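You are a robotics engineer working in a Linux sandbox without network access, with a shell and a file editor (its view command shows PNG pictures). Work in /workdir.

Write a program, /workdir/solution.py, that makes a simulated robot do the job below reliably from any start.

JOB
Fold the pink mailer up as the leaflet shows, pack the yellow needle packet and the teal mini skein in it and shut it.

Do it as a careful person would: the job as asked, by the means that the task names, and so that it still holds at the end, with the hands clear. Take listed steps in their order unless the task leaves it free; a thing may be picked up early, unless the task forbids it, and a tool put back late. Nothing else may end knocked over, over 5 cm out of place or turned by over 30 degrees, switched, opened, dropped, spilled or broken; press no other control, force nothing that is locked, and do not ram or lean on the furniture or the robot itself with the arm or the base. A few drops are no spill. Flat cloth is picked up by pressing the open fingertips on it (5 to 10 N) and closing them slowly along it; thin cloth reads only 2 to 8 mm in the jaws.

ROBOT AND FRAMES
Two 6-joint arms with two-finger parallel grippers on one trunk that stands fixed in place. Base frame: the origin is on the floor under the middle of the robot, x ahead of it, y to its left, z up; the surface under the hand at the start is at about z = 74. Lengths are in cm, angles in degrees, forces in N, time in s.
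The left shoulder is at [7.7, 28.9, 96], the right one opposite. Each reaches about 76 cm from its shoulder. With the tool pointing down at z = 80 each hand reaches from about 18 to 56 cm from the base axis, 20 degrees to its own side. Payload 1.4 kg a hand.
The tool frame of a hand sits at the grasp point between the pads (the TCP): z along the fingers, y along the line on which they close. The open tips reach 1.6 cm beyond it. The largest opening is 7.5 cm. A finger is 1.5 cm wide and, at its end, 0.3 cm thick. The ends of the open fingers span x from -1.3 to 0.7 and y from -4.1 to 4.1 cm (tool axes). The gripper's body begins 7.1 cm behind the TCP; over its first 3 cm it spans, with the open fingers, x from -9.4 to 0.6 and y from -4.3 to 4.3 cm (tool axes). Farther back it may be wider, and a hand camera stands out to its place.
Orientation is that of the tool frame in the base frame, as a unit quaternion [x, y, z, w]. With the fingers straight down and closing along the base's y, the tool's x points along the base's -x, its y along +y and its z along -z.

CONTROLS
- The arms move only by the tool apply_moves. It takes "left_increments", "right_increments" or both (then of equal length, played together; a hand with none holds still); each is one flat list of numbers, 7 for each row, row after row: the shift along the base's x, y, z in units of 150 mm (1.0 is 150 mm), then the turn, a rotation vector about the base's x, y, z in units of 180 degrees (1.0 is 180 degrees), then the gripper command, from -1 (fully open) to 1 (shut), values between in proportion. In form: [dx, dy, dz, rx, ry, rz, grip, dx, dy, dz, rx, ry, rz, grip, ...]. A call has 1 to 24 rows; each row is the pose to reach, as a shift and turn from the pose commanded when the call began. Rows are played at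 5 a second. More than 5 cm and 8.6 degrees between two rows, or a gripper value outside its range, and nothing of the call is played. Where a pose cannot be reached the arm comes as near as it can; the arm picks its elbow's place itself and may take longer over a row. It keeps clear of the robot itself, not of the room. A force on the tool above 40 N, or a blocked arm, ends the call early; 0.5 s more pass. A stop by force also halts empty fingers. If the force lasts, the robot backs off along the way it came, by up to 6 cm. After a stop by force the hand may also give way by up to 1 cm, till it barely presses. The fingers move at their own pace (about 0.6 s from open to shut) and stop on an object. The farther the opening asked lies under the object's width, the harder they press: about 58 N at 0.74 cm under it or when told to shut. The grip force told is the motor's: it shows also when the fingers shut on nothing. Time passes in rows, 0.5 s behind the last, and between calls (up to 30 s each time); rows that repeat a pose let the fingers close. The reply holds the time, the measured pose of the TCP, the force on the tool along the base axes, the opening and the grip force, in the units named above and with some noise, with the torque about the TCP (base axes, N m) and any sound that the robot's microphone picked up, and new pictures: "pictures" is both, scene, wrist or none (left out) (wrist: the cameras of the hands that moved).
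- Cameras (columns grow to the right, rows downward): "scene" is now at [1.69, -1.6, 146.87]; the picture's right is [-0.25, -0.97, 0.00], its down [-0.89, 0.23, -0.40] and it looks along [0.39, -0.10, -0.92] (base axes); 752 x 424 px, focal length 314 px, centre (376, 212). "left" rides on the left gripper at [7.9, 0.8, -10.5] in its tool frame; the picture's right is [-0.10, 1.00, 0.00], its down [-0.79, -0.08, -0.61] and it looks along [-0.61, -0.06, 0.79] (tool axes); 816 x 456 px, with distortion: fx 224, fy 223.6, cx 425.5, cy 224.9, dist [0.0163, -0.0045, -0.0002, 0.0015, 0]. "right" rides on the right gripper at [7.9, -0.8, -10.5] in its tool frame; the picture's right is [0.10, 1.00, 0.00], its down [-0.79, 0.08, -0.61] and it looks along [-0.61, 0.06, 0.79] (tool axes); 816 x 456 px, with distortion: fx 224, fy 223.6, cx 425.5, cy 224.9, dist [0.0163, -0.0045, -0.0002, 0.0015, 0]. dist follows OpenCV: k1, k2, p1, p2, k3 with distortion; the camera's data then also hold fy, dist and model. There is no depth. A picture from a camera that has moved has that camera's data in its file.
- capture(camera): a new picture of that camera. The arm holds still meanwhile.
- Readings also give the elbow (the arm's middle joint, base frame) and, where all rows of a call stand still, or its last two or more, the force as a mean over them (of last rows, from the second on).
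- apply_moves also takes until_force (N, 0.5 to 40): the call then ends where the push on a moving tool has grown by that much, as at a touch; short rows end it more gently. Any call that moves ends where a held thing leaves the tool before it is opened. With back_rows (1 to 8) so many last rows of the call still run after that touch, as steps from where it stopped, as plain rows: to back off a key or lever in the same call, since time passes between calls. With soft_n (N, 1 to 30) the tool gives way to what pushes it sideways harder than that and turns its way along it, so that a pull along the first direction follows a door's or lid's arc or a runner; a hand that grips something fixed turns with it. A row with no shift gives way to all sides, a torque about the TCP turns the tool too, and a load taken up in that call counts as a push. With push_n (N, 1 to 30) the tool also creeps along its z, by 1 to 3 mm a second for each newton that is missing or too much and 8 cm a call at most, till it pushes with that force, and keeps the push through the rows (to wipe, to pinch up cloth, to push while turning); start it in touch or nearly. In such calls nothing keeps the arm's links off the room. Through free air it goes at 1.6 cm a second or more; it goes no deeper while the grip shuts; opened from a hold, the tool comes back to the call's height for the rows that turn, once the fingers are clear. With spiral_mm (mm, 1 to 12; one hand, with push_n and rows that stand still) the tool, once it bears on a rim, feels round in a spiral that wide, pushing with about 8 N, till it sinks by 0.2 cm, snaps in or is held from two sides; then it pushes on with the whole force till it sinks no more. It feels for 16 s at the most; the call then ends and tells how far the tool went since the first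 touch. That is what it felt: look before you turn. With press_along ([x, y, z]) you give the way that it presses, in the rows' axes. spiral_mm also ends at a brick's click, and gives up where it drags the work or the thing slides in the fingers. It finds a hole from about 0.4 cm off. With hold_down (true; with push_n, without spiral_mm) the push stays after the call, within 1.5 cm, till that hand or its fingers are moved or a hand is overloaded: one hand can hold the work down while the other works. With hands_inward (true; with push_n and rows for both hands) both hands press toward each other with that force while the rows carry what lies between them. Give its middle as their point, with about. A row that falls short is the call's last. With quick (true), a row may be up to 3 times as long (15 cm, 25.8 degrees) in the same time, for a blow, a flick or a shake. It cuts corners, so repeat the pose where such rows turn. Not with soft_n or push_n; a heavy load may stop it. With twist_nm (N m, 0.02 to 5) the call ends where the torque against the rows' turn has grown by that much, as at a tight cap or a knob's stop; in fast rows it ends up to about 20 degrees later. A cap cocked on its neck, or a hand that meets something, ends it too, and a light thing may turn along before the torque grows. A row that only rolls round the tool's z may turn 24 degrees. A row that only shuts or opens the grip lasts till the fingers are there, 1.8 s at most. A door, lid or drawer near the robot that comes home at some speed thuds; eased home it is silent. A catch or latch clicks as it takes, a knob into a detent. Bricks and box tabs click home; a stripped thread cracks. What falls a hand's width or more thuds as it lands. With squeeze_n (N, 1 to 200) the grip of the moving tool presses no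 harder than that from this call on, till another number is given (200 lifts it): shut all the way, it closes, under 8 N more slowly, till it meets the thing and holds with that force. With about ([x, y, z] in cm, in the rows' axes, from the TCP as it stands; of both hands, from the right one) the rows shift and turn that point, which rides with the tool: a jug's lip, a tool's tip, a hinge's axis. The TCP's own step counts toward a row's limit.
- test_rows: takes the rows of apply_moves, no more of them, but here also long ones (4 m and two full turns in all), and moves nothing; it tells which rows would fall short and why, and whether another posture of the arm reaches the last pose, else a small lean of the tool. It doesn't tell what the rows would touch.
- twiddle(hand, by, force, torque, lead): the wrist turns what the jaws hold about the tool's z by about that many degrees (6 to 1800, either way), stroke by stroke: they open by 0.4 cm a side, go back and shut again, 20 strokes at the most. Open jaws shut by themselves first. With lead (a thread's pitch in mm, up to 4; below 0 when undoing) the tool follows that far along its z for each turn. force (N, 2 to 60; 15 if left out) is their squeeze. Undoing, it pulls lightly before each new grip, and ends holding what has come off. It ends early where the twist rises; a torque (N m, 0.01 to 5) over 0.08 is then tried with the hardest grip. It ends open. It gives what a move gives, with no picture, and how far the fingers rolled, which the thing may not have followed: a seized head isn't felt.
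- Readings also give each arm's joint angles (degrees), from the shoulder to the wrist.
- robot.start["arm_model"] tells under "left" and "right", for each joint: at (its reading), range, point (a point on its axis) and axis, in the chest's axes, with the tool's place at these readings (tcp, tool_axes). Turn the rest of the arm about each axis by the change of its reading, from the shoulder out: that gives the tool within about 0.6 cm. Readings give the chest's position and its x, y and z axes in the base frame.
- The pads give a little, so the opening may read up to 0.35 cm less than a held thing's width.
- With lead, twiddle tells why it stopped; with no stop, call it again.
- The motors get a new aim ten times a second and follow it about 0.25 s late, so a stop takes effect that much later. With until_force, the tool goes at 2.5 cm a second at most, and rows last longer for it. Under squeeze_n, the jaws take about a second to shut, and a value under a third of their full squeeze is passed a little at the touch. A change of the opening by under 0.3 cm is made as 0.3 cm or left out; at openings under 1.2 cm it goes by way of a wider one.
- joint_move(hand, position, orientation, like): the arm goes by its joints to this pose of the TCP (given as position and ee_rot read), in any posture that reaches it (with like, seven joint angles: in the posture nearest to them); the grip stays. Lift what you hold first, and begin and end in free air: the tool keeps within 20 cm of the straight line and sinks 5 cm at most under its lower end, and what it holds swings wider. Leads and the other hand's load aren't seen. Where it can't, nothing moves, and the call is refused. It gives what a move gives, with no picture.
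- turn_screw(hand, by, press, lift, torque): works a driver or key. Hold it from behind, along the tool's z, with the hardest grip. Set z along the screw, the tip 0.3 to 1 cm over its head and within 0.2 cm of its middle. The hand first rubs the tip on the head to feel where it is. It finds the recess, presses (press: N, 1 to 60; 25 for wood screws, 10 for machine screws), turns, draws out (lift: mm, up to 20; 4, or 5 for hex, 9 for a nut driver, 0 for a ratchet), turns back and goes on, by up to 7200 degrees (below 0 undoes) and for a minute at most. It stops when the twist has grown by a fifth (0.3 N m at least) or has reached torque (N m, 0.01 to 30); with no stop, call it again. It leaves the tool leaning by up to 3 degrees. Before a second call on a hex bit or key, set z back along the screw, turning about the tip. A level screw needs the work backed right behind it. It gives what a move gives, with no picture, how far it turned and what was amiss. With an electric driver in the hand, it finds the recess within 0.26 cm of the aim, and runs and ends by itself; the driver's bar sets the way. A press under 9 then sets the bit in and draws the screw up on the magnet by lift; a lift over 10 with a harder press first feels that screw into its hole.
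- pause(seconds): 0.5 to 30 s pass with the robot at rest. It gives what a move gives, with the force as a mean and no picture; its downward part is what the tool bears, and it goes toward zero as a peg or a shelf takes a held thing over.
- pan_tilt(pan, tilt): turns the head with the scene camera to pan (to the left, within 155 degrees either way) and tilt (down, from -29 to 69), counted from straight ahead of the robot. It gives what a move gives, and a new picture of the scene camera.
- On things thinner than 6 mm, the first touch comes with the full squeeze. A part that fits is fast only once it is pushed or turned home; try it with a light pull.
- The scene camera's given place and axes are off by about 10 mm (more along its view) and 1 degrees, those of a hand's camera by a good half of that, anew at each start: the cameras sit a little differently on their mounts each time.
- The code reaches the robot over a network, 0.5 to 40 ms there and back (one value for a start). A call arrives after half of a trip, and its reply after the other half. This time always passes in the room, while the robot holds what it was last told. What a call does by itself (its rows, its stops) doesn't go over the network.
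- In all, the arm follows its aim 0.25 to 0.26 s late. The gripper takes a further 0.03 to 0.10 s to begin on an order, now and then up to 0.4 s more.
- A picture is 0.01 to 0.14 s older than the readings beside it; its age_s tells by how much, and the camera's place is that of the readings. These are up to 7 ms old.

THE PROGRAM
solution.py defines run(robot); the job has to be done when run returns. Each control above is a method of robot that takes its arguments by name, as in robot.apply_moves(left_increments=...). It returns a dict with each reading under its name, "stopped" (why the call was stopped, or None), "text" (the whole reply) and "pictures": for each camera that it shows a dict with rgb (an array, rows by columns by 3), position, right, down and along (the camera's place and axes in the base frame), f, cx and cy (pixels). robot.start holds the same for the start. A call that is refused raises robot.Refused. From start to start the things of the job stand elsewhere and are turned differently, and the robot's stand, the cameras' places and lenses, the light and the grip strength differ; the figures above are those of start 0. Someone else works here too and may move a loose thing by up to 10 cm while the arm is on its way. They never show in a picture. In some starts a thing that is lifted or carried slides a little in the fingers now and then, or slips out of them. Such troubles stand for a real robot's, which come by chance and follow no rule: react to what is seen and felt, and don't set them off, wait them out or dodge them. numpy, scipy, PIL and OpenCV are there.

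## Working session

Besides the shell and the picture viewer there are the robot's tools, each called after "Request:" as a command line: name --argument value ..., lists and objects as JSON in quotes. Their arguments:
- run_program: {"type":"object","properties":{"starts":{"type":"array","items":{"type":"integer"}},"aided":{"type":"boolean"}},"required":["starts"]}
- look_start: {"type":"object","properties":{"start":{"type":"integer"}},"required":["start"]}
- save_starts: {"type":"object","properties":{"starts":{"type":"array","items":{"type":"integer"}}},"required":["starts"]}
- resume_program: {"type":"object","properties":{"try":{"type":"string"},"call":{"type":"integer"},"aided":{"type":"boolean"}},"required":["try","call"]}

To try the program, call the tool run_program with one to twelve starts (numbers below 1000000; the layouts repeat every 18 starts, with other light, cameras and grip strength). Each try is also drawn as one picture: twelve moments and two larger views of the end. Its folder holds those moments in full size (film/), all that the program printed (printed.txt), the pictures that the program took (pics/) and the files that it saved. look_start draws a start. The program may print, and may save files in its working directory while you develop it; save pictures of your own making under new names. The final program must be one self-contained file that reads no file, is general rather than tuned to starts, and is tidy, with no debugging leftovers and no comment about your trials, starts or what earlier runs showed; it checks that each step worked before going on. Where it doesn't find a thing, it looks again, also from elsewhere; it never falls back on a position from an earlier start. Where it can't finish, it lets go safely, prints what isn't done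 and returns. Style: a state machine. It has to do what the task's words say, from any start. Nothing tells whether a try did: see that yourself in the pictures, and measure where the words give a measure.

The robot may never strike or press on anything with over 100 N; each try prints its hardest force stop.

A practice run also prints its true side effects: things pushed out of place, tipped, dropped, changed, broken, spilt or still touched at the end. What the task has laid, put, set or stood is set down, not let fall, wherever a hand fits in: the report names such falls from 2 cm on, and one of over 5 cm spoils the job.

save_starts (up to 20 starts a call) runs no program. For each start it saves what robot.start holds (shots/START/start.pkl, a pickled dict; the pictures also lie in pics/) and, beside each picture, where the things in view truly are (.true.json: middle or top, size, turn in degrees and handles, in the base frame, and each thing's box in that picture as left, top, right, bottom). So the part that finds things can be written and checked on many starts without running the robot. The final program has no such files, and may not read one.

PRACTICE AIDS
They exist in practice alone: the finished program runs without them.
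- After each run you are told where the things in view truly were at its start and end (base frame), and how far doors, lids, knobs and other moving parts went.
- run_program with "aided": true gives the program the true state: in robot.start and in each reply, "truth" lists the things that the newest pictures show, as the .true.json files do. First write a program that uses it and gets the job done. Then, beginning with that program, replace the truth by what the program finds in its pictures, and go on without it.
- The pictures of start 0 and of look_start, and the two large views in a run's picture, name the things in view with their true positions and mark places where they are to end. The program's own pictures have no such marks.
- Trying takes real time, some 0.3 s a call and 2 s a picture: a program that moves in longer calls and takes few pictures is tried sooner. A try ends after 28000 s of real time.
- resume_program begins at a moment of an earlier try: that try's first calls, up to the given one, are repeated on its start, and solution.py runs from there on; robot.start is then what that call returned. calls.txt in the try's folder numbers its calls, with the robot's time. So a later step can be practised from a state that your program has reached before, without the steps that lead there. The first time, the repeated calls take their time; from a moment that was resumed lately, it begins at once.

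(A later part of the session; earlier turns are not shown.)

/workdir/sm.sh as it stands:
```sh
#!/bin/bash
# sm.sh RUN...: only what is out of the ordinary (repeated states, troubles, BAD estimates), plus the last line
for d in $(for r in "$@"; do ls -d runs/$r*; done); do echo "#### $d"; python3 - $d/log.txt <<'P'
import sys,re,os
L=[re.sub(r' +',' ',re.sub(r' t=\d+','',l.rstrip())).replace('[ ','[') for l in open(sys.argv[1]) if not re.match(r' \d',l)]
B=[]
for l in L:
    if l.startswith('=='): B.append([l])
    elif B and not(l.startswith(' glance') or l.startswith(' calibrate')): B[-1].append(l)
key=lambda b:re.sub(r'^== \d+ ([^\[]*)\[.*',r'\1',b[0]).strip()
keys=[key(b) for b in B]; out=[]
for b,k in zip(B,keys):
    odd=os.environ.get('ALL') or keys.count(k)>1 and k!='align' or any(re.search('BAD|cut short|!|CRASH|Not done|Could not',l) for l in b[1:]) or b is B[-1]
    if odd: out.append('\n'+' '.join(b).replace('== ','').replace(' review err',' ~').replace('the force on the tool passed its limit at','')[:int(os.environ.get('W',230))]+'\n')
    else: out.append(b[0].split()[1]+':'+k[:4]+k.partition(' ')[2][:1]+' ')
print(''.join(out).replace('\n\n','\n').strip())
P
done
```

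Request:
run_program --starts '[119,120,121,122,123,124,125,126,127,128]' --aided true

```text
start 119: the program ran to its end; ended at 1045 s after 511 calls; force stops 0; side effects: none; picture: runs/150_start119/film.png
truly, at the start (base frame, cm): pink mailer middle [45.9, 5.2, 74.1], turned -154.0 degrees; yellow needle packet middle [40.9, -27.5, 74.8], turned -150.0 degrees; pink mailer inside top [46.1, 4.8, 74.3], turned -154.0 degrees; teal mini skein middle [41.2, 26.1, 75.7], turned -36.0 degrees; pink mailer right lid wing middle [44.2, -15.6, 74.1], turned to 0.0 degrees (shut 90.0, open 0.0); pink mailer right back ear middle [39.3, -7.9, 74.1], turned to 0.0 degrees (shut 90.0, open 0.0)
truly, at the end (base frame, cm): pink mailer right wall top middle [38.0, -8.8, 80.5], turned to 89.8 degrees (shut 90.0, open 0.0); pink mailer left wall top middle [37.3, 9.3, 80.4], turned to 90.5 degrees (shut 90.0, open 0.0); pink mailer right outer wall middle [38.0, -9.1, 77.3], turned to 89.6 degrees (shut 90.0, open 0.0); pink mailer right inner wall middle [38.0, -8.4, 77.4], turned to 89.6 degrees (shut 90.0, open 0.0); pink mailer right lid wing middle [38.0, -7.8, 77.9], turned to 93.9 degrees (shut 90.0, open 0.0); pink mailer left outer wall middle [37.3, 9.6, 77.3], turned to 89.6 degrees (shut 90.0, open 0.0); pink mailer left inner wall middle [37.3, 8.9, 77.3], turned to 88.8 degrees (shut 90.0, open 0.0); pink mailer left lid wing middle [37.4, 8.3, 77.9], turned to 92.8 degrees (shut 90.0, open 0.0); pink mailer lid middle [37.7, 0.3, 80.2], turned to 91.5 degrees (shut 90.0, open 0.0); pink mailer front wall middle [31.7, 0.0, 77.3], turned to 89.3 degrees (shut 90.0, open 0.0); pink mailer tuck flap middle [32.0, 0.1, 77.2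], turned to 88.1 degrees (shut 90.0, open 0.0); pink mailer back wall middle [43.5, 0.5, 77.3], turned to 90.8 degrees (shut 90.0, open 0.0)
truly, parts that move: pink mailer right lid wing turns from 90 (shut) to 0 (open) degrees: 0 at the start, 0 to 163.9 on the way, 93.9 at the end; pink mailer right back ear turns from 90 (shut) to 0 (open) degrees: 0 at the start, -12 to 141.2 on the way, 89.5 at the end; pink mailer front wall turns from 90 (shut) to 0 (open) degrees: 0 at the start, 0 to 140.3 on the way, 89.3 at the end; pink mailer right front ear turns from 90 (shut) to 0 (open) degrees: -0 at the start, -11.2 to 143 on the way, 89.5 at the end; pink mailer left front ear turns from 90 (shut) to 0 (open) degrees: -0 at the start, -11.2 to 141.1 on the way, 89.5 at the end; pink mailer left outer wall turns from 90 (shut) to 0 (open) degrees: -0 at the start, -0.2 to 90.2 on the way, 89.6 at the end; pink mailer left wall top turns from 90 (shut) to 0 (open) degrees: 0 at the start, -1 to 98.3 on the way, 90.5 at the end; pink mailer left inner wall turns from 90 (shut) to 0 (open) degrees: 0 at the start, -0.1 to 108.5 on the way, 88.8 at the end
Done: the mailer is folded, packed and shut.

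start 120: the program ran to its end; ended at 1028 s after 495 calls; force stops 0; side effects: none; picture: runs/150_start120/film.png
truly, at the start (base frame, cm): pink mailer middle [43.4, 0.4, 74.1], turned -160.0 degrees; yellow needle packet middle [46.4, -37.1, 74.8], turned 10.0 degrees; pink mailer inside top [43.6, 0.1, 74.3], turned -160.0 degrees; teal mini skein middle [50.6, 23.7, 75.7], turned 23.0 degrees; pink mailer right lid wing middle [39.7, -20.1, 74.1], turned to 0.0 degrees (shut 90.0, open 0.0); pink mailer tuck flap middle [52.4, -24.4, 74.1], turned to -0.0 degrees (shut 90.0, open 0.0)
truly, at the end (base frame, cm): pink mailer right wall top middle [35.9, -8.1, 80.5], turned to 89.0 degrees (shut 90.0, open 0.0); pink mailer left wall top middle [36.5, 10.0, 80.5], turned to 90.1 degrees (shut 90.0, open 0.0); pink mailer right outer wall middle [35.9, -8.4, 77.3], turned to 89.6 degrees (shut 90.0, open 0.0); pink mailer left outer wall middle [36.5, 10.3, 77.3], turned to 89.6 degrees (shut 90.0, open 0.0); pink mailer right inner wall middle [36.0, -7.7, 77.4], turned to 90.3 degrees (shut 90.0, open 0.0); pink mailer right lid wing middle [36.1, -7.1, 77.9], turned to 95.1 degrees (shut 90.0, open 0.0); pink mailer left inner wall middle [36.5, 9.6, 77.3], turned to 89.2 degrees (shut 90.0, open 0.0); pink mailer left lid wing middle [36.5, 8.9, 77.9], turned to 95.5 degrees (shut 90.0, open 0.0); pink mailer lid middle [36.3, 0.9, 80.2], turned to 91.5 degrees (shut 90.0, open 0.0); pink mailer front wall middle [30.3, 1.1, 77.3], turned to 89.4 degrees (shut 90.0, open 0.0); pink mailer tuck flap middle [30.6, 1.1, 77.2], turned to 88.1 degrees (shut 90.0, open 0.0); pink mailer back wall middle [42.1, 0.8, 77.3], turned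 to 90.8 degrees (shut 90.0, open 0.0)
truly, parts that move: pink mailer right lid wing turns from 90 (shut) to 0 (open) degrees: 0 at the start, 0 to 159.2 on the way, 95.1 at the end; pink mailer tuck flap turns from 90 (shut) to 0 (open) degrees: -0 at the start, -4.7 to 122.6 on the way, 88.1 at the end; pink mailer right back ear turns from 90 (shut) to 0 (open) degrees: 0 at the start, -8.9 to 140 on the way, 89.5 at the end; pink mailer lid turns from 90 (shut) to 0 (open) degrees: -0 at the start, -25.5 to 91.5 on the way, 91.5 at the end; pink mailer front wall turns from 90 (shut) to 0 (open) degrees: 0 at the start, 0 to 141.5 on the way, 89.4 at the end; pink mailer right front ear turns from 90 (shut) to 0 (open) degrees: -0 at the start, -13.8 to 142.9 on the way, 89.5 at the end; pink mailer right inner wall turns from 90 (shut) to 0 (open) degrees: 0 at the start, 0 to 111.5 on the way, 90.3 at the end; pink mailer left front ear turns from 90 (shut) to 0 (open) degrees: -0 at the start, -13.8 to 142.3 on the way, 89.5 at the end
Done: the mailer is folded, packed and shut.

start 121: the program ran to its end; ended at 1088 s after 526 calls; force stops 1, the hardest at 40 N; side effects: none; picture: runs/150_start121/film.png
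truly, at the start (base frame, cm): pink mailer middle [46.7, 12.5, 74.1], turned -131.0 degrees; yellow needle packet middle [47.0, -12.0, 74.8], turned -40.0 degrees; pink mailer inside top [47.0, 12.2, 74.3], turned -131.0 degrees; teal mini skein middle [52.3, 33.0, 75.7], turned -1.0 degrees; pink mailer left front ear middle [47.5, 27.1, 74.1], turned to -0.0 degrees (shut 90.0, open 0.0); pink mailer front wall middle [39.9, 18.4, 74.1], turned to 0.0 degrees (shut 90.0, open 0.0); pink mailer right inner wall middle [34.1, -2.3, 74.1], turned to 0.0 degrees (shut 90.0, open 0.0)
truly, at the end (base frame, cm): pink mailer right wall top middle [36.5, -8.5, 80.5], turned to 89.3 degrees (shut 90.0, open 0.0); pink mailer left wall top middle [36.8, 9.6, 80.5], turned to 90.4 degrees (shut 90.0, open 0.0); pink mailer right outer wall middle [36.5, -8.8, 77.3], turned to 89.6 degrees (shut 90.0, open 0.0); pink mailer right inner wall middle [36.5, -8.1, 77.4], turned to 90.0 degrees (shut 90.0, open 0.0); pink mailer right lid wing middle [36.6, -7.5, 77.9], turned to 94.6 degrees (shut 90.0, open 0.0); pink mailer left outer wall middle [36.8, 9.9, 77.3], turned to 89.6 degrees (shut 90.0, open 0.0); pink mailer left inner wall middle [36.8, 9.2, 77.3], turned to 89.0 degrees (shut 90.0, open 0.0); pink mailer left lid wing middle [36.9, 8.6, 77.9], turned to 93.1 degrees (shut 90.0, open 0.0); pink mailer lid middle [36.7, 0.6, 80.2], turned to 91.5 degrees (shut 90.0, open 0.0); pink mailer front wall middle [30.7, 0.7, 77.3], turned to 89.4 degrees (shut 90.0, open 0.0); pink mailer tuck flap middle [31.0, 0.7, 77.2], turned to 88.1 degrees (shut 90.0, open 0.0); pink mailer back wall middle [42.5, 0.4, 77.3], turned to 90.8 degrees (shut 90.0, open 0.0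)
truly, parts that move: pink mailer left front ear turns from 90 (shut) to 0 (open) degrees: -0 at the start, -10.9 to 142.7 on the way, 89.5 at the end; pink mailer front wall turns from 90 (shut) to 0 (open) degrees: 0 at the start, 0 to 140.1 on the way, 89.4 at the end; pink mailer right inner wall turns from 90 (shut) to 0 (open) degrees: 0 at the start, -0.1 to 116.3 on the way, 90 at the end; pink mailer right front ear turns from 90 (shut) to 0 (open) degrees: -0 at the start, -10.9 to 142.3 on the way, 89.5 at the end; pink mailer left outer wall turns from 90 (shut) to 0 (open) degrees: -0 at the start, -0.2 to 90.4 on the way, 89.6 at the end; pink mailer left wall top turns from 90 (shut) to 0 (open) degrees: 0 at the start, -1.2 to 98.4 on the way, 90.4 at the end; pink mailer left inner wall turns from 90 (shut) to 0 (open) degrees: 0 at the start, -0.1 to 109.1 on the way, 89 at the end; pink mailer left back ear turns from 90 (shut) to 0 (open) degrees: 0 at the start, -1 to 136.6 on the way, 89.5 at the end
raise_front was cut short: stopped in row 5 (right hand): the force on the tool passed its limit at 40 N (the reading
Done: the mailer is folded, packed and shut.

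start 122: the program ran to its end; ended at 1072 s after 522 calls; force stops 0; side effects: none; picture: runs/150_start122/film.png
truly, at the start (base frame, cm): pink mailer middle [32.1, 10.8, 74.1], turned 178.0 degrees; yellow needle packet middle [44.0, -29.4, 74.8], turned -24.0 degrees; pink mailer inside top [32.1, 10.4, 74.3], turned 178.0 degrees; teal mini skein middle [36.5, 28.7, 75.7], turned -5.0 degrees; pink mailer front wall middle [32.4, 19.8, 74.1], turned to 0.0 degrees (shut 90.0, open 0.0); pink mailer left front ear middle [44.0, 19.3, 74.1], turned to -0.0 degrees (shut 90.0, open 0.0); pink mailer right front ear middle [20.8, 20.0, 74.1], turned to -0.0 degrees (shut 90.0, open 0.0); pink mailer left outer wall middle [44.6, 10.4, 74.1], turned to -0.0 degrees (shut 90.0, open 0.0); pink mailer right outer wall middle [19.6, 11.1, 74.1], turned to -0.0 degrees (shut 90.0, open 0.0); pink mailer left wall top middle [48.1, 10.3, 74.1], turned to 0.0 degrees (shut 90.0, open 0.0); pink mailer left inner wall middle [51.5, 10.2, 74.1], turned to 0.0 degrees (shut 90.0, open 0.0); pink mailer back wall middle [31.9, 1.7, 74.1], turned to -0.0 degrees (shut 90.0, open 0.0); pink mailer left back ear middle [43.5, 1.5, 74.1], turned to 0.0 degrees (shut 90.0, open 0.0); pink mailer right back ear middle [20.3, 2.2, 74.1], turned to 0.0 degrees (shut 90.0, open 0.0); pink mailer tuck flap middle [31.3, -15.7, 74.1], turned to -0.0 degrees (shut 90.0, open 0.0); pink mailer lid middle [31.6, -7.2, 74.1], turned to -0.0 degrees (shut 90.0, open 0.0)
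truly, at the end (base frame, cm): pink mailer right wall top middle [37.3, -8.0, 80.5], turned to 89.6 degrees (shut 90.0, open 0.0); pink mailer left wall top middle [39.6, 9.9, 80.5], turned to 90.4 degrees (shut 90.0, open 0.0); pink mailer right outer wall middle [37.3, -8.3, 77.3], turned to 89.6 degrees (shut 90.0, open 0.0); pink mailer right inner wall middle [37.3, -7.6, 77.4], turned to 89.7 degrees (shut 90.0, open 0.0); pink mailer right lid wing middle [37.5, -7.0, 77.9], turned to 94.6 degrees (shut 90.0, open 0.0); pink mailer left outer wall middle [39.7, 10.3, 77.3], turned to 89.6 degrees (shut 90.0, open 0.0); pink mailer left inner wall middle [39.6, 9.6, 77.3], turned to 88.9 degrees (shut 90.0, open 0.0); pink mailer left lid wing middle [39.6, 8.9, 77.9], turned to 95.8 degrees (shut 90.0, open 0.0); pink mailer lid middle [38.5, 1.0, 80.2], turned to 91.4 degrees (shut 90.0, open 0.0); pink mailer front wall middle [32.6, 1.7, 77.3], turned to 89.4 degrees (shut 90.0, open 0.0); pink mailer tuck flap middle [32.9, 1.7, 77.2], turned to 88.2 degrees (shut 90.0, open 0.0); pink mailer back wall middle [44.3, 0.2, 77.3], turned to 90.9 degrees (shut 90.0, open 0.0); mailer leaflet middle [72.9, 4.6, 87.3], turned -80.0 degrees
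truly, parts that move: pink mailer front wall turns from 90 (shut) to 0 (open) degrees: 0 at the start, 0 to 139.4 on the way, 89.4 at the end; pink mailer left front ear turns from 90 (shut) to 0 (open) degrees: -0 at the start, -9.3 to 141.3 on the way, 89.5 at the end; pink mailer right front ear turns from 90 (shut) to 0 (open) degrees: -0 at the start, -9.3 to 142 on the way, 89.5 at the end; pink mailer left outer wall turns from 90 (shut) to 0 (open) degrees: -0 at the start, -0.2 to 90.3 on the way, 89.6 at the end; pink mailer right outer wall turns from 90 (shut) to 0 (open) degrees: -0 at the start, -1.4 to 91.3 on the way, 89.6 at the end; pink mailer left wall top turns from 90 (shut) to 0 (open) degrees: 0 at the start, -1.2 to 98.9 on the way, 90.4 at the end; pink mailer left inner wall turns from 90 (shut) to 0 (open) degrees: 0 at the start, 0 to 111.3 on the way, 88.9 at the end; pink mailer back wall turns from 90 (shut) to 0 (open) degrees: -0 at the start, -0.1 to 141.5 on the way, 90.9 at the end
Done: the mailer is folded, packed and shut.

start 123: the program ran to its end; ended at 1192 s after 574 calls; force stops 1, the hardest at 40 N; side effects: none; picture: runs/150_start123/film.png
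truly, at the start (base frame, cm): pink mailer middle [46.5, -0.2, 74.1], turned -119.0 degrees; yellow needle packet middle [37.9, -28.8, 74.8], turned -152.0 degrees; pink mailer inside top [46.8, -0.4, 74.3], turned -119.0 degrees; teal mini skein middle [57.7, 27.2, 75.7], turned -41.0 degrees; pink mailer right front ear middle [33.0, -6.0, 74.1], turned to -0.0 degrees (shut 90.0, open 0.0); pink mailer right inner wall middle [37.0, -17.2, 74.1], turned to 0.0 degrees (shut 90.0, open 0.0); pink mailer right wall top middle [38.7, -14.2, 74.1], turned to 0.0 degrees (shut 90.0, open 0.0); pink mailer right outer wall middle [40.4, -11.1, 74.1], turned to -0.0 degrees (shut 90.0, open 0.0); pink mailer front wall middle [38.6, 4.2, 74.1], turned to 0.0 degrees (shut 90.0, open 0.0); pink mailer right back ear middle [48.6, -14.7, 74.1], turned to 0.0 degrees (shut 90.0, open 0.0); pink mailer back wall middle [54.4, -4.7, 74.1], turned to -0.0 degrees (shut 90.0, open 0.0); pink mailer left front ear middle [44.4, 14.3, 74.1], turned to -0.0 degrees (shut 90.0, open 0.0); pink mailer right lid wing middle [57.1, -18.2, 74.1], turned to 0.0 degrees (shut 90.0, open 0.0); pink mailer left outer wall middle [52.6, 10.7, 74.1], turned to -0.0 degrees (shut 90.0, open 0.0)
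truly, at the end (base frame, cm): pink mailer right wall top middle [36.2, -8.9, 80.5], turned to 90.1 degrees (shut 90.0, open 0.0); pink mailer left wall top middle [36.4, 9.2, 80.4], turned to 90.5 degrees (shut 90.0, open 0.0); pink mailer right outer wall middle [36.2, -9.2, 77.3], turned to 89.6 degrees (shut 90.0, open 0.0); pink mailer right inner wall middle [36.2, -8.5, 77.4], turned to 89.3 degrees (shut 90.0, open 0.0); pink mailer right lid wing middle [36.3, -7.9, 77.9], turned to 93.6 degrees (shut 90.0, open 0.0); pink mailer left outer wall middle [36.4, 9.5, 77.3], turned to 89.6 degrees (shut 90.0, open 0.0); pink mailer left inner wall middle [36.4, 8.8, 77.3], turned to 88.8 degrees (shut 90.0, open 0.0); pink mailer left lid wing middle [36.5, 8.2, 77.9], turned to 93.6 degrees (shut 90.0, open 0.0); pink mailer lid middle [36.4, 0.1, 80.2], turned to 91.5 degrees (shut 90.0, open 0.0); pink mailer front wall middle [30.4, 0.2, 77.3], turned to 89.4 degrees (shut 90.0, open 0.0); pink mailer tuck flap middle [30.7, 0.2, 77.2], turned to 88.1 degrees (shut 90.0, open 0.0); pink mailer back wall middle [42.1, 0.1, 77.3], turned to 90.8 degrees (shut 90.0, open 0.0)
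truly, parts that move: pink mailer right front ear turns from 90 (shut) to 0 (open) degrees: -0 at the start, -13.1 to 144.1 on the way, 89.5 at the end; pink mailer right inner wall turns from 90 (shut) to 0 (open) degrees: 0 at the start, 0 to 111.4 on the way, 89.3 at the end; pink mailer right wall top turns from 90 (shut) to 0 (open) degrees: 0 at the start, -0.8 to 91.1 on the way, 90.1 at the end; pink mailer right outer wall turns from 90 (shut) to 0 (open) degrees: -0 at the start, -0.2 to 90.5 on the way, 89.6 at the end; pink mailer front wall turns from 90 (shut) to 0 (open) degrees: 0 at the start, 0 to 141.2 on the way, 89.4 at the end; pink mailer right back ear turns from 90 (shut) to 0 (open) degrees: 0 at the start, -9.6 to 138 on the way, 89.5 at the end; pink mailer back wall turns from 90 (shut) to 0 (open) degrees: -0 at the start, -0.1 to 141.3 on the way, 90.8 at the end; pink mailer left front ear turns from 90 (shut) to 0 (open) degrees: -0 at the start, -13.1 to 146.8 on the way, 89.5 at the end
raise_front was cut short: stopped in row 5 (right hand): the force on the tool passed its limit at 40 N (the reading
pack packet was cut short: stopped in row 1 (right hand): the held thing left the tool; the commanded pose is now the
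Done: the mailer is folded, packed and shut.

start 124: the program ran to its end; ended at 1032 s after 489 calls; force stops 0; side effects: none; picture: runs/150_start124/film.png
truly, at the start (base frame, cm): pink mailer middle [44.3, -10.8, 74.1], turned -82.0 degrees; yellow needle packet middle [45.7, -45.0, 74.8], turned -60.0 degrees; pink mailer inside top [44.7, -10.8, 74.3], turned -82.0 degrees; teal mini skein middle [58.7, 28.5, 75.7], turned -9.0 degrees; pink mailer right front ear middle [37.0, -23.5, 74.1], turned to -0.0 degrees (shut 90.0, open 0.0); pink mailer right inner wall middle [46.9, -30.0, 74.1], turned to 0.0 degrees (shut 90.0, open 0.0); pink mailer left inner wall middle [41.7, 8.4, 74.1], turned to 0.0 degrees (shut 90.0, open 0.0); pink mailer right wall top middle [46.4, -26.6, 74.1], turned to 0.0 degrees (shut 90.0, open 0.0)
truly, at the end (base frame, cm): pink mailer right wall top middle [36.4, -8.2, 80.5], turned to 89.1 degrees (shut 90.0, open 0.0); pink mailer left wall top middle [37.7, 9.8, 80.4], turned to 91.3 degrees (shut 90.0, open 0.0); pink mailer right outer wall middle [36.4, -8.5, 77.3], turned to 89.6 degrees (shut 90.0, open 0.0); pink mailer right inner wall middle [36.4, -7.8, 77.4], turned to 90.2 degrees (shut 90.0, open 0.0); pink mailer right lid wing middle [36.6, -7.2, 77.9], turned to 94.1 degrees (shut 90.0, open 0.0); pink mailer left outer wall middle [37.7, 10.1, 77.3], turned to 89.6 degrees (shut 90.0, open 0.0); pink mailer left inner wall middle [37.7, 9.4, 77.3], turned to 88.1 degrees (shut 90.0, open 0.0); pink mailer left lid wing middle [37.7, 8.8, 77.9], turned to 94.4 degrees (shut 90.0, open 0.0); pink mailer lid middle [37.1, 0.8, 80.2], turned to 91.5 degrees (shut 90.0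, open 0.0); pink mailer front wall middle [31.1, 1.2, 77.3], turned to 89.4 degrees (shut 90.0, open 0.0); pink mailer tuck flap middle [31.4, 1.2, 77.2], turned to 88.1 degrees (shut 90.0, open 0.0); pink mailer back wall middle [42.9, 0.4, 77.3], turned to 90.8 degrees (shut 90.0, open 0.0)
truly, parts that move: pink mailer right front ear turns from 90 (shut) to 0 (open) degrees: -0 at the start, -12.2 to 144.8 on the way, 89.5 at the end; pink mailer right inner wall turns from 90 (shut) to 0 (open) degrees: 0 at the start, 0 to 111.2 on the way, 90.2 at the end; pink mailer left inner wall turns from 90 (shut) to 0 (open) degrees: 0 at the start, 0 to 108.9 on the way, 88.1 at the end; pink mailer right wall top turns from 90 (shut) to 0 (open) degrees: 0 at the start, -1.2 to 90.7 on the way, 89.1 at the end; pink mailer right outer wall turns from 90 (shut) to 0 (open) degrees: -0 at the start, -0.2 to 90.3 on the way, 89.6 at the end; pink mailer front wall turns from 90 (shut) to 0 (open) degrees: 0 at the start, 0 to 140.7 on the way, 89.4 at the end; pink mailer right back ear turns from 90 (shut) to 0 (open) degrees: 0 at the start, -7.7 to 139.9 on the way, 89.5 at the end; pink mailer left wall top turns from 90 (shut) to 0 (open) degrees: 0 at the start, -1.2 to 98.3 on the way, 91.3 at the end
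Done: the mailer is folded, packed and shut.

start 125: the program ran to its end; ended at 1021 s after 496 calls; force stops 0; side effects: none; picture: runs/150_start125/film.png
truly, at the start (base frame, cm): pink mailer middle [39.5, 3.2, 74.1], turned -134.0 degrees; yellow needle packet middle [32.9, -31.3, 74.8], turned -143.0 degrees; pink mailer inside top [39.8, 2.9, 74.3], turned -134.0 degrees; teal mini skein middle [43.0, 35.7, 75.7], turned -33.0 degrees; pink mailer left front ear middle [41.1, 17.7, 74.1], turned to -0.0 degrees (shut 90.0, open 0.0); pink mailer front wall middle [33.0, 9.4, 74.1], turned to 0.0 degrees (shut 90.0, open 0.0); pink mailer left outer wall middle [48.1, 12.2, 74.1], turned to -0.0 degrees (shut 90.0, open 0.0); pink mailer right wall top middle [28.4, -8.4, 74.1], turned to 0.0 degrees (shut 90.0, open 0.0); pink mailer right inner wall middle [26.1, -10.8, 74.1], turned to 0.0 degrees (shut 90.0, open 0.0); pink mailer right outer wall middle [30.8, -5.9, 74.1], turned to -0.0 degrees (shut 90.0, open 0.0); pink mailer left wall top middle [50.6, 14.7, 74.1], turned to 0.0 degrees (shut 90.0, open 0.0); pink mailer right front ear middle [25.0, 1.0, 74.1], turned to -0.0 degrees (shut 90.0, open 0.0); pink mailer left inner wall middle [52.9, 17.2, 74.1], turned to 0.0 degrees (shut 90.0, open 0.0); pink mailer right back ear middle [37.9, -11.4, 74.1], turned to 0.0 degrees (shut 90.0, open 0.0); pink mailer left back ear middle [54.0, 5.4, 74.1], turned to 0.0 degrees (shut 90.0, open 0.0); pink mailer back wall middle [46.0, -3.1, 74.1], turned to -0.0 degrees (shut 90.0, open 0.0)
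truly, at the end (base frame, cm): pink mailer right wall top middle [36.4, -8.9, 80.5], turned to 89.0 degrees (shut 90.0, open 0.0); pink mailer left wall top middle [36.6, 9.2, 80.5], turned to 90.3 degrees (shut 90.0, open 0.0); pink mailer right outer wall middle [36.4, -9.2, 77.3], turned to 89.6 degrees (shut 90.0, open 0.0); pink mailer left outer wall middle [36.6, 9.5, 77.3], turned to 89.6 degrees (shut 90.0, open 0.0); pink mailer right inner wall middle [36.5, -8.5, 77.4], turned to 90.4 degrees (shut 90.0, open 0.0); pink mailer right lid wing middle [36.5, -7.9, 77.9], turned to 94.4 degrees (shut 90.0, open 0.0); pink mailer left inner wall middle [36.6, 8.8, 77.3], turned to 89.1 degrees (shut 90.0, open 0.0); pink mailer left lid wing middle [36.7, 8.2, 77.9], turned to 93.9 degrees (shut 90.0, open 0.0); pink mailer lid middle [36.6, 0.2, 80.2], turned to 91.2 degrees (shut 90.0, open 0.0); pink mailer front wall middle [30.6, 0.2, 77.3], turned to 89.3 degrees (shut 90.0, open 0.0); pink mailer tuck flap middle [30.9, 0.2, 77.2], turned to 88.4 degrees (shut 90.0, open 0.0); pink mailer back wall middle [42.4, 0.1, 77.3], turned to 91.1 degrees (shut 90.0, open 0.0)
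truly, parts that move: pink mailer left front ear turns from 90 (shut) to 0 (open) degrees: -0 at the start, -9.2 to 144.6 on the way, 89.5 at the end; pink mailer front wall turns from 90 (shut) to 0 (open) degrees: 0 at the start, 0 to 139.3 on the way, 89.3 at the end; pink mailer left outer wall turns from 90 (shut) to 0 (open) degrees: -0 at the start, -0.3 to 90.3 on the way, 89.6 at the end; pink mailer right wall top turns from 90 (shut) to 0 (open) degrees: 0 at the start, -1 to 90.9 on the way, 89 at the end; pink mailer right inner wall turns from 90 (shut) to 0 (open) degrees: 0 at the start, 0 to 112.5 on the way, 90.4 at the end; pink mailer right outer wall turns from 90 (shut) to 0 (open) degrees: -0 at the start, -0.2 to 90.4 on the way, 89.6 at the end; pink mailer left wall top turns from 90 (shut) to 0 (open) degrees: 0 at the start, -1.2 to 98.4 on the way, 90.3 at the end; pink mailer right front ear turns from 90 (shut) to 0 (open) degrees: -0 at the start, -9.2 to 145.2 on the way, 89.5 at the end
Done: the mailer is folded, packed and shut.

start 126: the program ran to its end; ended at 1009 s after 478 calls; force stops 0; side effects: none; picture: runs/150_start126/film.png
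truly, at the start (base frame, cm): pink mailer middle [27.7, -2.9, 74.1], turned -114.0 degrees; yellow needle packet middle [43.3, -32.3, 74.8], turned 119.0 degrees; pink mailer inside top [28.0, -3.0, 74.3], turned -114.0 degrees; teal mini skein middle [28.7, 20.0, 75.7], turned -19.0 degrees; pink mailer right back ear middle [31.0, -17.1, 74.1], turned to 0.0 degrees (shut 90.0, open 0.0); pink mailer right lid wing middle [39.7, -19.9, 74.1], turned to 0.0 degrees (shut 90.0, open 0.0); pink mailer right outer wall middle [22.5, -14.3, 74.1], turned to -0.0 degrees (shut 90.0, open 0.0); pink mailer right wall top middle [21.0, -17.4, 74.1], turned to 0.0 degrees (shut 90.0, open 0.0); pink mailer right inner wall middle [19.6, -20.6, 74.1], turned to 0.0 degrees (shut 90.0, open 0.0); pink mailer back wall middle [35.9, -6.6, 74.1], turned to -0.0 degrees (shut 90.0, open 0.0); pink mailer lid middle [44.0, -10.3, 74.1], turned to -0.0 degrees (shut 90.0, open 0.0); pink mailer tuck flap middle [51.7, -13.8, 74.1], turned to -0.0 degrees (shut 90.0, open 0.0); pink mailer right front ear middle [14.7, -9.8, 74.1], turned to -0.0 degrees (shut 90.0, open 0.0); pink mailer left lid wing middle [48.4, -0.7, 74.1], turned to 0.0 degrees (shut 90.0, open 0.0); pink mailer left back ear middle [40.6, 4.0, 74.1], turned to 0.0 degrees (shut 90.0, open 0.0); pink mailer front wall middle [19.4, 0.9, 74.1], turned to 0.0 degrees (shut 90.0, open 0.0)
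truly, at the end (base frame, cm): pink mailer right wall top middle [35.9, -9.6, 80.5], turned to 89.7 degrees (shut 90.0, open 0.0); pink mailer left wall top middle [37.2, 8.4, 80.4], turned to 90.7 degrees (shut 90.0, open 0.0); pink mailer right outer wall middle [35.8, -9.9, 77.3], turned to 89.6 degrees (shut 90.0, open 0.0); pink mailer right inner wall middle [35.9, -9.2, 77.4], turned to 89.7 degrees (shut 90.0, open 0.0); pink mailer right lid wing middle [36.0, -8.6, 77.9], turned to 93.9 degrees (shut 90.0, open 0.0); pink mailer left outer wall middle [37.2, 8.8, 77.3], turned to 89.6 degrees (shut 90.0, open 0.0); pink mailer left inner wall middle [37.2, 8.0, 77.3], turned to 88.6 degrees (shut 90.0, open 0.0); pink mailer left lid wing middle [37.2, 7.5, 77.9], turned to 92.7 degrees (shut 90.0, open 0.0); pink mailer lid middle [36.6, -0.6, 80.2], turned to 91.5 degrees (shut 90.0, open 0.0); pink mailer front wall middle [30.6, -0.1, 77.3], turned to 89.4 degrees (shut 90.0, open 0.0); pink mailer tuck flap middle [30.9, -0.2, 77.2], turned to 88.1 degrees (shut 90.0, open 0.0); pink mailer back wall middle [42.4, -1.0, 77.3], turned to 90.8 degrees (shut 90.0, open 0.0); mailer leaflet middle [72.1, -6.1, 87.3], turned -92.0 degrees
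truly, parts that move: pink mailer right back ear turns from 90 (shut) to 0 (open) degrees: 0 at the start, -7.4 to 141 on the way, 89.5 at the end; pink mailer right lid wing turns from 90 (shut) to 0 (open) degrees: 0 at the start, 0 to 157.2 on the way, 93.9 at the end; pink mailer right outer wall turns from 90 (shut) to 0 (open) degrees: -0 at the start, -0.2 to 90.7 on the way, 89.6 at the end; pink mailer right wall top turns from 90 (shut) to 0 (open) degrees: 0 at the start, 0 to 91.5 on the way, 89.7 at the end; pink mailer right inner wall turns from 90 (shut) to 0 (open) degrees: 0 at the start, 0 to 111 on the way, 89.7 at the end; pink mailer back wall turns from 90 (shut) to 0 (open) degrees: -0 at the start, -0.1 to 140.9 on the way, 90.8 at the end; pink mailer lid turns from 90 (shut) to 0 (open) degrees: -0 at the start, -26.9 to 91.5 on the way, 91.5 at the end; pink mailer tuck flap turns from 90 (shut) to 0 (open) degrees: -0 at the start, -4 to 114.7 on the way, 88.1 at the end
Done: the mailer is folded, packed and shut.

start 127: the program ran to its end; ended at 1034 s after 491 calls; force stops 0; side effects: none; picture: runs/150_start127/film.png
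truly, at the start (base frame, cm): pink mailer middle [26.3, -0.5, 74.1], turned -117.0 degrees; yellow needle packet middle [25.5, -37.2, 74.8], turned 64.0 degrees; pink mailer inside top [26.7, -0.7, 74.3], turned -117.0 degrees; teal mini skein middle [29.9, 27.1, 75.7], turned -49.0 degrees; pink mailer left outer wall middle [32.0, 10.6, 74.1], turned to -0.0 degrees (shut 90.0, open 0.0); pink mailer left back ear middle [39.6, 5.8, 74.1], turned to 0.0 degrees (shut 90.0, open 0.0); pink mailer left wall top middle [33.6, 13.7, 74.1], turned to 0.0 degrees (shut 90.0, open 0.0); pink mailer left inner wall middle [35.2, 16.8, 74.1], turned to 0.0 degrees (shut 90.0, open 0.0); pink mailer left front ear middle [23.7, 13.9, 74.1], turned to -0.0 degrees (shut 90.0, open 0.0); pink mailer back wall middle [34.4, -4.6, 74.1], turned to -0.0 degrees (shut 90.0, open 0.0); pink mailer right lid wing middle [37.6, -18.1, 74.1], turned to 0.0 degrees (shut 90.0, open 0.0); pink mailer right back ear middle [29.0, -14.9, 74.1], turned to 0.0 degrees (shut 90.0, open 0.0); pink mailer front wall middle [18.3, 3.6, 74.1], turned to 0.0 degrees (shut 90.0, open 0.0); pink mailer left lid wing middle [47.2, 0.7, 74.1], turned to 0.0 degrees (shut 90.0, open 0.0); pink mailer lid middle [42.3, -8.7, 74.1], turned to -0.0 degrees (shut 90.0, open 0.0); pink mailer right outer wall middle [20.6, -11.6, 74.1], turned to -0.0 degrees (shut 90.0, open 0.0)
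truly, at the end (base frame, cm): pink mailer left wall top middle [36.7, 8.7, 80.4], turned to 91.7 degrees (shut 90.0, open 0.0); pink mailer right wall top middle [36.9, -9.4, 80.5], turned to 89.4 degrees (shut 90.0, open 0.0); pink mailer left outer wall middle [36.7, 9.0, 77.3], turned to 89.6 degrees (shut 90.0, open 0.0); pink mailer right outer wall middle [36.9, -9.7, 77.3], turned to 89.6 degrees (shut 90.0, open 0.0); pink mailer left inner wall middle [36.7, 8.3, 77.3], turned to 87.7 degrees (shut 90.0, open 0.0); pink mailer right inner wall middle [36.9, -9.0, 77.4], turned to 89.9 degrees (shut 90.0, open 0.0); pink mailer left lid wing middle [36.8, 7.7, 77.9], turned to 94.4 degrees (shut 90.0, open 0.0); pink mailer right lid wing middle [37.0, -8.4, 77.9], turned to 94.2 degrees (shut 90.0, open 0.0); pink mailer lid middle [36.9, -0.4, 80.2], turned to 91.5 degrees (shut 90.0, open 0.0); pink mailer front wall middle [30.9, -0.4, 77.3], turned to 89.4 degrees (shut 90.0, open 0.0); pink mailer tuck flap middle [31.2, -0.4, 77.2], turned to 88.1 degrees (shut 90.0, open 0.0); pink mailer back wall middle [42.7, -0.3, 77.3], turned to 90.8 degrees (shut 90.0, open 0.0); mailer leaflet middle [71.4, 7.7, 87.3], turned -86.0 degrees
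truly, parts that move: pink mailer left outer wall turns from 90 (shut) to 0 (open) degrees: -0 at the start, -0.2 to 90.4 on the way, 89.6 at the end; pink mailer left back ear turns from 90 (shut) to 0 (open) degrees: 0 at the start, -1.1 to 140.8 on the way, 89.5 at the end; pink mailer left wall top turns from 90 (shut) to 0 (open) degrees: 0 at the start, -1.2 to 98.4 on the way, 91.7 at the end; pink mailer left inner wall turns from 90 (shut) to 0 (open) degrees: 0 at the start, -0.1 to 110.9 on the way, 87.7 at the end; pink mailer left front ear turns from 90 (shut) to 0 (open) degrees: -0 at the start, -3.7 to 142.1 on the way, 89.5 at the end; pink mailer back wall turns from 90 (shut) to 0 (open) degrees: -0 at the start, -0.1 to 141.5 on the way, 90.8 at the end; pink mailer right lid wing turns from 90 (shut) to 0 (open) degrees: 0 at the start, 0 to 157.9 on the way, 94.2 at the end; pink mailer right back ear turns from 90 (shut) to 0 (open) degrees: 0 at the start, -9.6 to 137.9 on the way, 89.5 at the end
Done: the mailer is folded, packed and shut.

start 128: the program ran to its end; ended at 1083 s after 532 calls; force stops 0; side effects: none; picture: runs/150_start128/film.png
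truly, at the start (base frame, cm): pink mailer middle [41.0, -11.4, 74.1], turned 11.0 degrees; yellow needle packet middle [42.5, -32.3, 74.8], turned 80.0 degrees; pink mailer inside top [40.9, -11.0, 74.3], turned 11.0 degrees; teal mini skein middle [51.5, 20.5, 75.7], turned -47.0 degrees; pink mailer left front ear middle [31.3, -22.4, 74.1], turned to -0.0 degrees (shut 90.0, open 0.0); pink mailer front wall middle [42.7, -20.2, 74.1], turned to 0.0 degrees (shut 90.0, open 0.0); pink mailer left outer wall middle [28.7, -13.8, 74.1], turned to -0.0 degrees (shut 90.0, open 0.0); pink mailer left wall top middle [25.3, -14.5, 74.1], turned to 0.0 degrees (shut 90.0, open 0.0); pink mailer left inner wall middle [21.9, -15.1, 74.1], turned to 0.0 degrees (shut 90.0, open 0.0); pink mailer left back ear middle [27.8, -4.9, 74.1], turned to 0.0 degrees (shut 90.0, open 0.0); pink mailer right front ear middle [54.1, -17.9, 74.1], turned to -0.0 degrees (shut 90.0, open 0.0); pink mailer back wall middle [39.2, -2.5, 74.1], turned to -0.0 degrees (shut 90.0, open 0.0); pink mailer tuck flap middle [35.9, 14.6, 74.1], turned to -0.0 degrees (shut 90.0, open 0.0); pink mailer right outer wall middle [53.2, -9.0, 74.1], turned to -0.0 degrees (shut 90.0, open 0.0); pink mailer right wall top middle [56.6, -8.3, 74.1], turned to 0.0 degrees (shut 90.0, open 0.0); pink mailer right back ear middle [50.6, -0.4, 74.1], turned to 0.0 degrees (shut 90.0, open 0.0)
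truly, at the end (base frame, cm): pink mailer right wall top middle [36.2, -8.0, 80.5], turned to 88.7 degrees (shut 90.0, open 0.0); pink mailer left wall top middle [37.2, 10.0, 80.4], turned to 90.5 degrees (shut 90.0, open 0.0); pink mailer right outer wall middle [36.1, -8.3, 77.3], turned to 89.6 degrees (shut 90.0, open 0.0); pink mailer right inner wall middle [36.2, -7.6, 77.4], turned to 90.6 degrees (shut 90.0, open 0.0); pink mailer right lid wing middle [36.3, -7.0, 77.9], turned to 93.3 degrees (shut 90.0, open 0.0); pink mailer left outer wall middle [37.2, 10.4, 77.3], turned to 89.6 degrees (shut 90.0, open 0.0); pink mailer left inner wall middle [37.1, 9.6, 77.3], turned to 88.8 degrees (shut 90.0, open 0.0); pink mailer left lid wing middle [37.2, 9.1, 77.9], turned to 92.2 degrees (shut 90.0, open 0.0); pink mailer lid middle [36.7, 1.0, 80.2], turned to 91.5 degrees (shut 90.0, open 0.0); pink mailer front wall middle [30.7, 1.3, 77.3], turned to 89.4 degrees (shut 90.0, open 0.0); pink mailer tuck flap middle [31.0, 1.3, 77.2], turned to 88.1 degrees (shut 90.0, open 0.0); pink mailer back wall middle [42.5, 0.7, 77.3], turned to 90.8 degrees (shut 90.0, open 0.0)
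truly, parts that move: pink mailer left front ear turns from 90 (shut) to 0 (open) degrees: -0 at the start, -12.8 to 139.3 on the way, 89.5 at the end; pink mailer front wall turns from 90 (shut) to 0 (open) degrees: 0 at the start, 0 to 141 on the way, 89.4 at the end; pink mailer left outer wall turns from 90 (shut) to 0 (open) degrees: -0 at the start, -0.2 to 90.4 on the way, 89.6 at the end; pink mailer left wall top turns from 90 (shut) to 0 (open) degrees: 0 at the start, -1.4 to 98.2 on the way, 90.5 at the end; pink mailer left inner wall turns from 90 (shut) to 0 (open) degrees: 0 at the start, -0.1 to 107.6 on the way, 88.8 at the end; pink mailer left back ear turns from 90 (shut) to 0 (open) degrees: 0 at the start, -1.1 to 140.7 on the way, 89.5 at the end; pink mailer right front ear turns from 90 (shut) to 0 (open) degrees: -0 at the start, -12.8 to 146 on the way, 89.5 at the end; pink mailer back wall turns from 90 (shut) to 0 (open) degrees: -0 at the start, -0.1 to 141.3 on the way, 90.8 at the end
Done: the mailer is folded, packed and shut.
```

```bash
cd /workdir && ./sm.sh 150_start121 150_start123; for s in 121 123; do n=$(grep -n "cut short" runs/150_start$s/log.txt | head -1 | cut -d: -f1); sed -n "$((n-13)),$((n+2))p" runs/150_start$s/log.txt | cut -c1-230; echo; done
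```

```text
#### runs/150_start121
0:expl 5:cali 49:parkp 65:parks 81:alig 94:alig 107:lift 138:set_ 
155 raise_front [44.5 0.6 -90. ] front=1 back=82 flap=-1 RFE=1 RT=1 RW=16 LBE=-1 raise_front was cut short: stopped in row 5 (right hand):  40 N (the readings are from  ~[-0.5 -0.5 0.6]
173 raise_front [45.3 0.9 -89. ] back=79 flap=-1 RFE=1 RW=16 LBE=-1  ~[-0.5 -0.4 -0.1]
207:foldr 233:foldl 258:squa 270:liftr 287:rollr 332:liftl 349:rolll 389:bend 
413 bend_wing right [36.6 0.9 -90. ] front=90 back=91 lid=-8 flap=63 RW=16  BAD ~[-0.4 -0.5 0.1] RW=104/95
435 bend_wing left [36.5 0.8 -90. ] front=90 back=89 lid=-11 flap=62 RW=95  BAD glance err[-0.4 -0.5 0.3] RW=104/95  BAD glance err[-0.4 -0.4 0.6] RW=104/95  BAD ~[-0.3 -0.6 0.2] RW=102/95 LW=103/95
458 pack packet [36.3 1. -89. ] front=90 back=89 lid=-9 flap=62 RW=95 LW=95  BAD glance err[-0.3 -0.6 0.3] RW=102/95 LW=103/95  BAD ~[-0.4 -0.5 0.1] RW=99/95 LW=100/95
477 pack skein [36.4 1. -89. ] front=90 back=89 lid=-9 flap=62 RW=95 LW=95  BAD glance err[-0.4 -0.5 0.2] RW=99/95 LW=100/95  ~[-0.4 -0.5 0.1]
496:shut 
end 526 [36.7 0.6 -91. ] base=0 front=89 back=91 lid=92 flap=88 RFE=90 RBE=90 RO=90 RT=89 RI=90 RW=95 LFE=90 LBE=90 LO=90 LT=90 LI=89 LW=93 cpu=27
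#### runs/150_start123
0:expl 5:cali 49:parkp 65:parks 81:alig 94:alig 107:lift 136:set_ 
153 raise_front [43.3 0.7 -89. ] front=1 back=82 flap=-1 RFE=1 RT=1 RW=16 LBE=-1 raise_front was cut short: stopped in row 5 (right hand):  40 N (the readings are from  ~[0.7 -0.6 -0.4]
173 raise_front [43.9 0.8 -89. ] back=79 flap=-1 RFE=1 RW=16 LBE=-1  ~[0.7 -0.5 -0.9]
208 raise_front [44.6 1.1 -88. ] front=10 back=76 flap=-1 RFE=1 RW=16  ~[0.7 -0.6 -1. ]
242:foldr 268:foldl 294:squa 306:liftr 322:rollr 365:liftl 382:rolll 422:bend 
446 bend_wing right [35.7 0.4 -89. ] front=90 back=91 lid=-7 flap=62 RW=16  BAD ~[0.9 -0.6 -1. ] RW=100/94
468 bend_wing left [35.7 0.4 -89. ] front=90 back=89 lid=-10 flap=61 RW=94  BAD glance err[0.9 -0.6 -0.7] RW=100/94  BAD glance err[0.8 -0.5 -0.5] RW=100/94  ~[0.9 -0.6 -1.2] RW=98/94 LW=100/95
491 pack packet [35.5 0.4 -88. ] front=90 back=89 lid=-10 flap=61 RW=94 LW=95 pack packet was cut short: stopped in row 1 (right hand): the held thing left the tool; the commanded pose is now the measured  ~[0.9 -0.6 -1. ] packet[
512:lay_p 524:packs 
543 shut [35.5 0.4 -89. ] front=90 back=89 lid=-9 flap=61 RW=94 LW=94  mid err[0.9 -0.5 -0.2] LW=97/94  misfit 0.044  mid err[0.9 -0.5 -0.1] flap=120/117 LW=97/94  misfit 0.008  BAD mid err[0.9 -0.5 -0.5] flap=118/113 LW=97/94  mi
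end 574 [36.3 0.1 -91. ] base=0 front=89 back=91 lid=92 flap=88 RFE=90 RBE=90 RO=90 RT=90 RI=89 RW=94 LFE=90 LBE=90 LO=90 LT=90 LI=89 LW=94 cpu=28
 148 set_back:19 R[12.4 6.5 3.5] e[0.2 0.1 -0.2] f[-1 -3 0] w0.2 [44.6 0.6 -90. ] t1 back=82 RFE=1 RBE=0 RO=1 
 149 set_back:20 R[24. 2. 13.] e[0. -0. -0.] f[1 2 1] w4.0 
 150 withdraw:4 L[-19. -4.9 14.1] e[-0. 0.1 0.1] f[0 -1 0] w7.5 LBE=-1 
 151 withdraw:4 R[19. -5.2 14. ] e[0. -0.2 -0. ] f[0 0 0] w7.5 
 review err[-0.5 -0.4 0.7] 
== 155 raise_front [ 44.5   0.6 -90. ] front=1 back=82 flap=-1 RFE=1 RT=1 RW=16 LBE=-1 t=283
 156 raise_front:19 R[10.2 -8. 10. ] e[0.2 -0. -0. ] f[0 -1 0] w7.5 
 157 pinch_up:11 R[6.3 -5.6 2.4] e[0.3 -0.4 -0.3] f[0 0 1] w7.5 back=81 
 glance err[-0.7 -0.3 0.5] 
 160 pinch_up:13 R[6.2 -5.3 0.6] e[0.2 -0.2 -0.1] f[1 -3 3] w7.5 
 161 bear_down:4 R[6.8 -5.8 -0.2] e[0.8 -0.6 -0.6] f[3 -4 26] w7.5 
 162 bear_down:4 R[6.9 -6. -0.4] e[0.9 -0.8 -0.8] f[2 -2 27] w7.5 
 163 pinch_up:18 R[6.3 -5.4 0.4] e[0.3 -0.2 0. ] f[2 -4 13] w6.6 stopped in row 5 (right hand): the force on the tool passed its limit 
raise_front was cut short: stopped in row 5 (right hand): the force on the tool passed its limit at 40 N (the readings are from
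 164 back_off:5 L[-20.6 -5.3 21.8] e[-0.2 0.3 0.2] f[0 -1 -1] w7.5 
 165 back_off:5 R[8.6 -9.5 7.3] e[0.3 -0.4 -0.6] f[0 0 0] w7.5 [45.3 0.9 -89. ] front=0 back=79 

 146 set_back:19 R[12.3 6.6 3.5] e[0.1 0.2 -0.1] f[1 -4 0] w0.2 [43.4 0.6 -88. ] t1 back=82 RFE=1 RBE=1 RO=1 
 147 set_back:20 R[24. 2. 12.9] e[-0. -0. -0.1] f[0 3 1] w4.0 [43.3 0.7 -89. ] 
 148 withdraw:4 L[-18.9 -4.9 14. ] e[0.1 0.1 -0. ] f[0 -1 0] w7.5 LBE=-1 
 149 withdraw:4 R[19.1 -5.2 13.9] e[0.1 -0.2 -0.1] f[0 1 -1] w7.5 
 review err[ 0.7 -0.6 -0.7] 
== 153 raise_front [ 43.3   0.7 -89. ] front=1 back=82 flap=-1 RFE=1 RT=1 RW=16 LBE=-1 t=279
 154 raise_front:19 R[9.9 -7.8 10.2] e[-0.1 0.2 0.2] f[0 -1 1] w7.5 
 155 pinch_up:11 R[6.3 -5.8 2.5] e[0.3 -0.6 -0.2] f[0 0 1] w7.5 back=80 
 glance err[ 0.4 -0.3 -0.6] 
 160 pinch_up:13 R[6.3 -5.4 0.6] e[0.3 -0.3 -0.1] f[1 -1 2] w7.5 
 161 bear_down:4 R[6.8 -6.1 -0.2] e[0.8 -0.9 -0.6] f[2 -1 25] w7.5 
 162 bear_down:4 R[6.8 -6.1 -0.2] e[0.8 -0.9 -0.6] f[2 -2 25] w7.5 
 163 pinch_up:18 R[6.5 -5.4 0.4] e[0.5 -0.2 -0. ] f[2 -2 14] w6.4 stopped in row 5 (right hand): the force on the tool passed its limit 
raise_front was cut short: stopped in row 5 (right hand): the force on the tool passed its limit at 40 N (the readings are from
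 164 back_off:5 L[-20.1 -5.2 21.8] e[-0. 0.2 0.2] f[0 1 -1] w7.5 
 165 back_off:5 R[8.6 -9.7 7.4] e[0.1 -0.6 -0.4] f[-1 0 0] w7.5 [43.9 0.8 -89. ] front=0 
```

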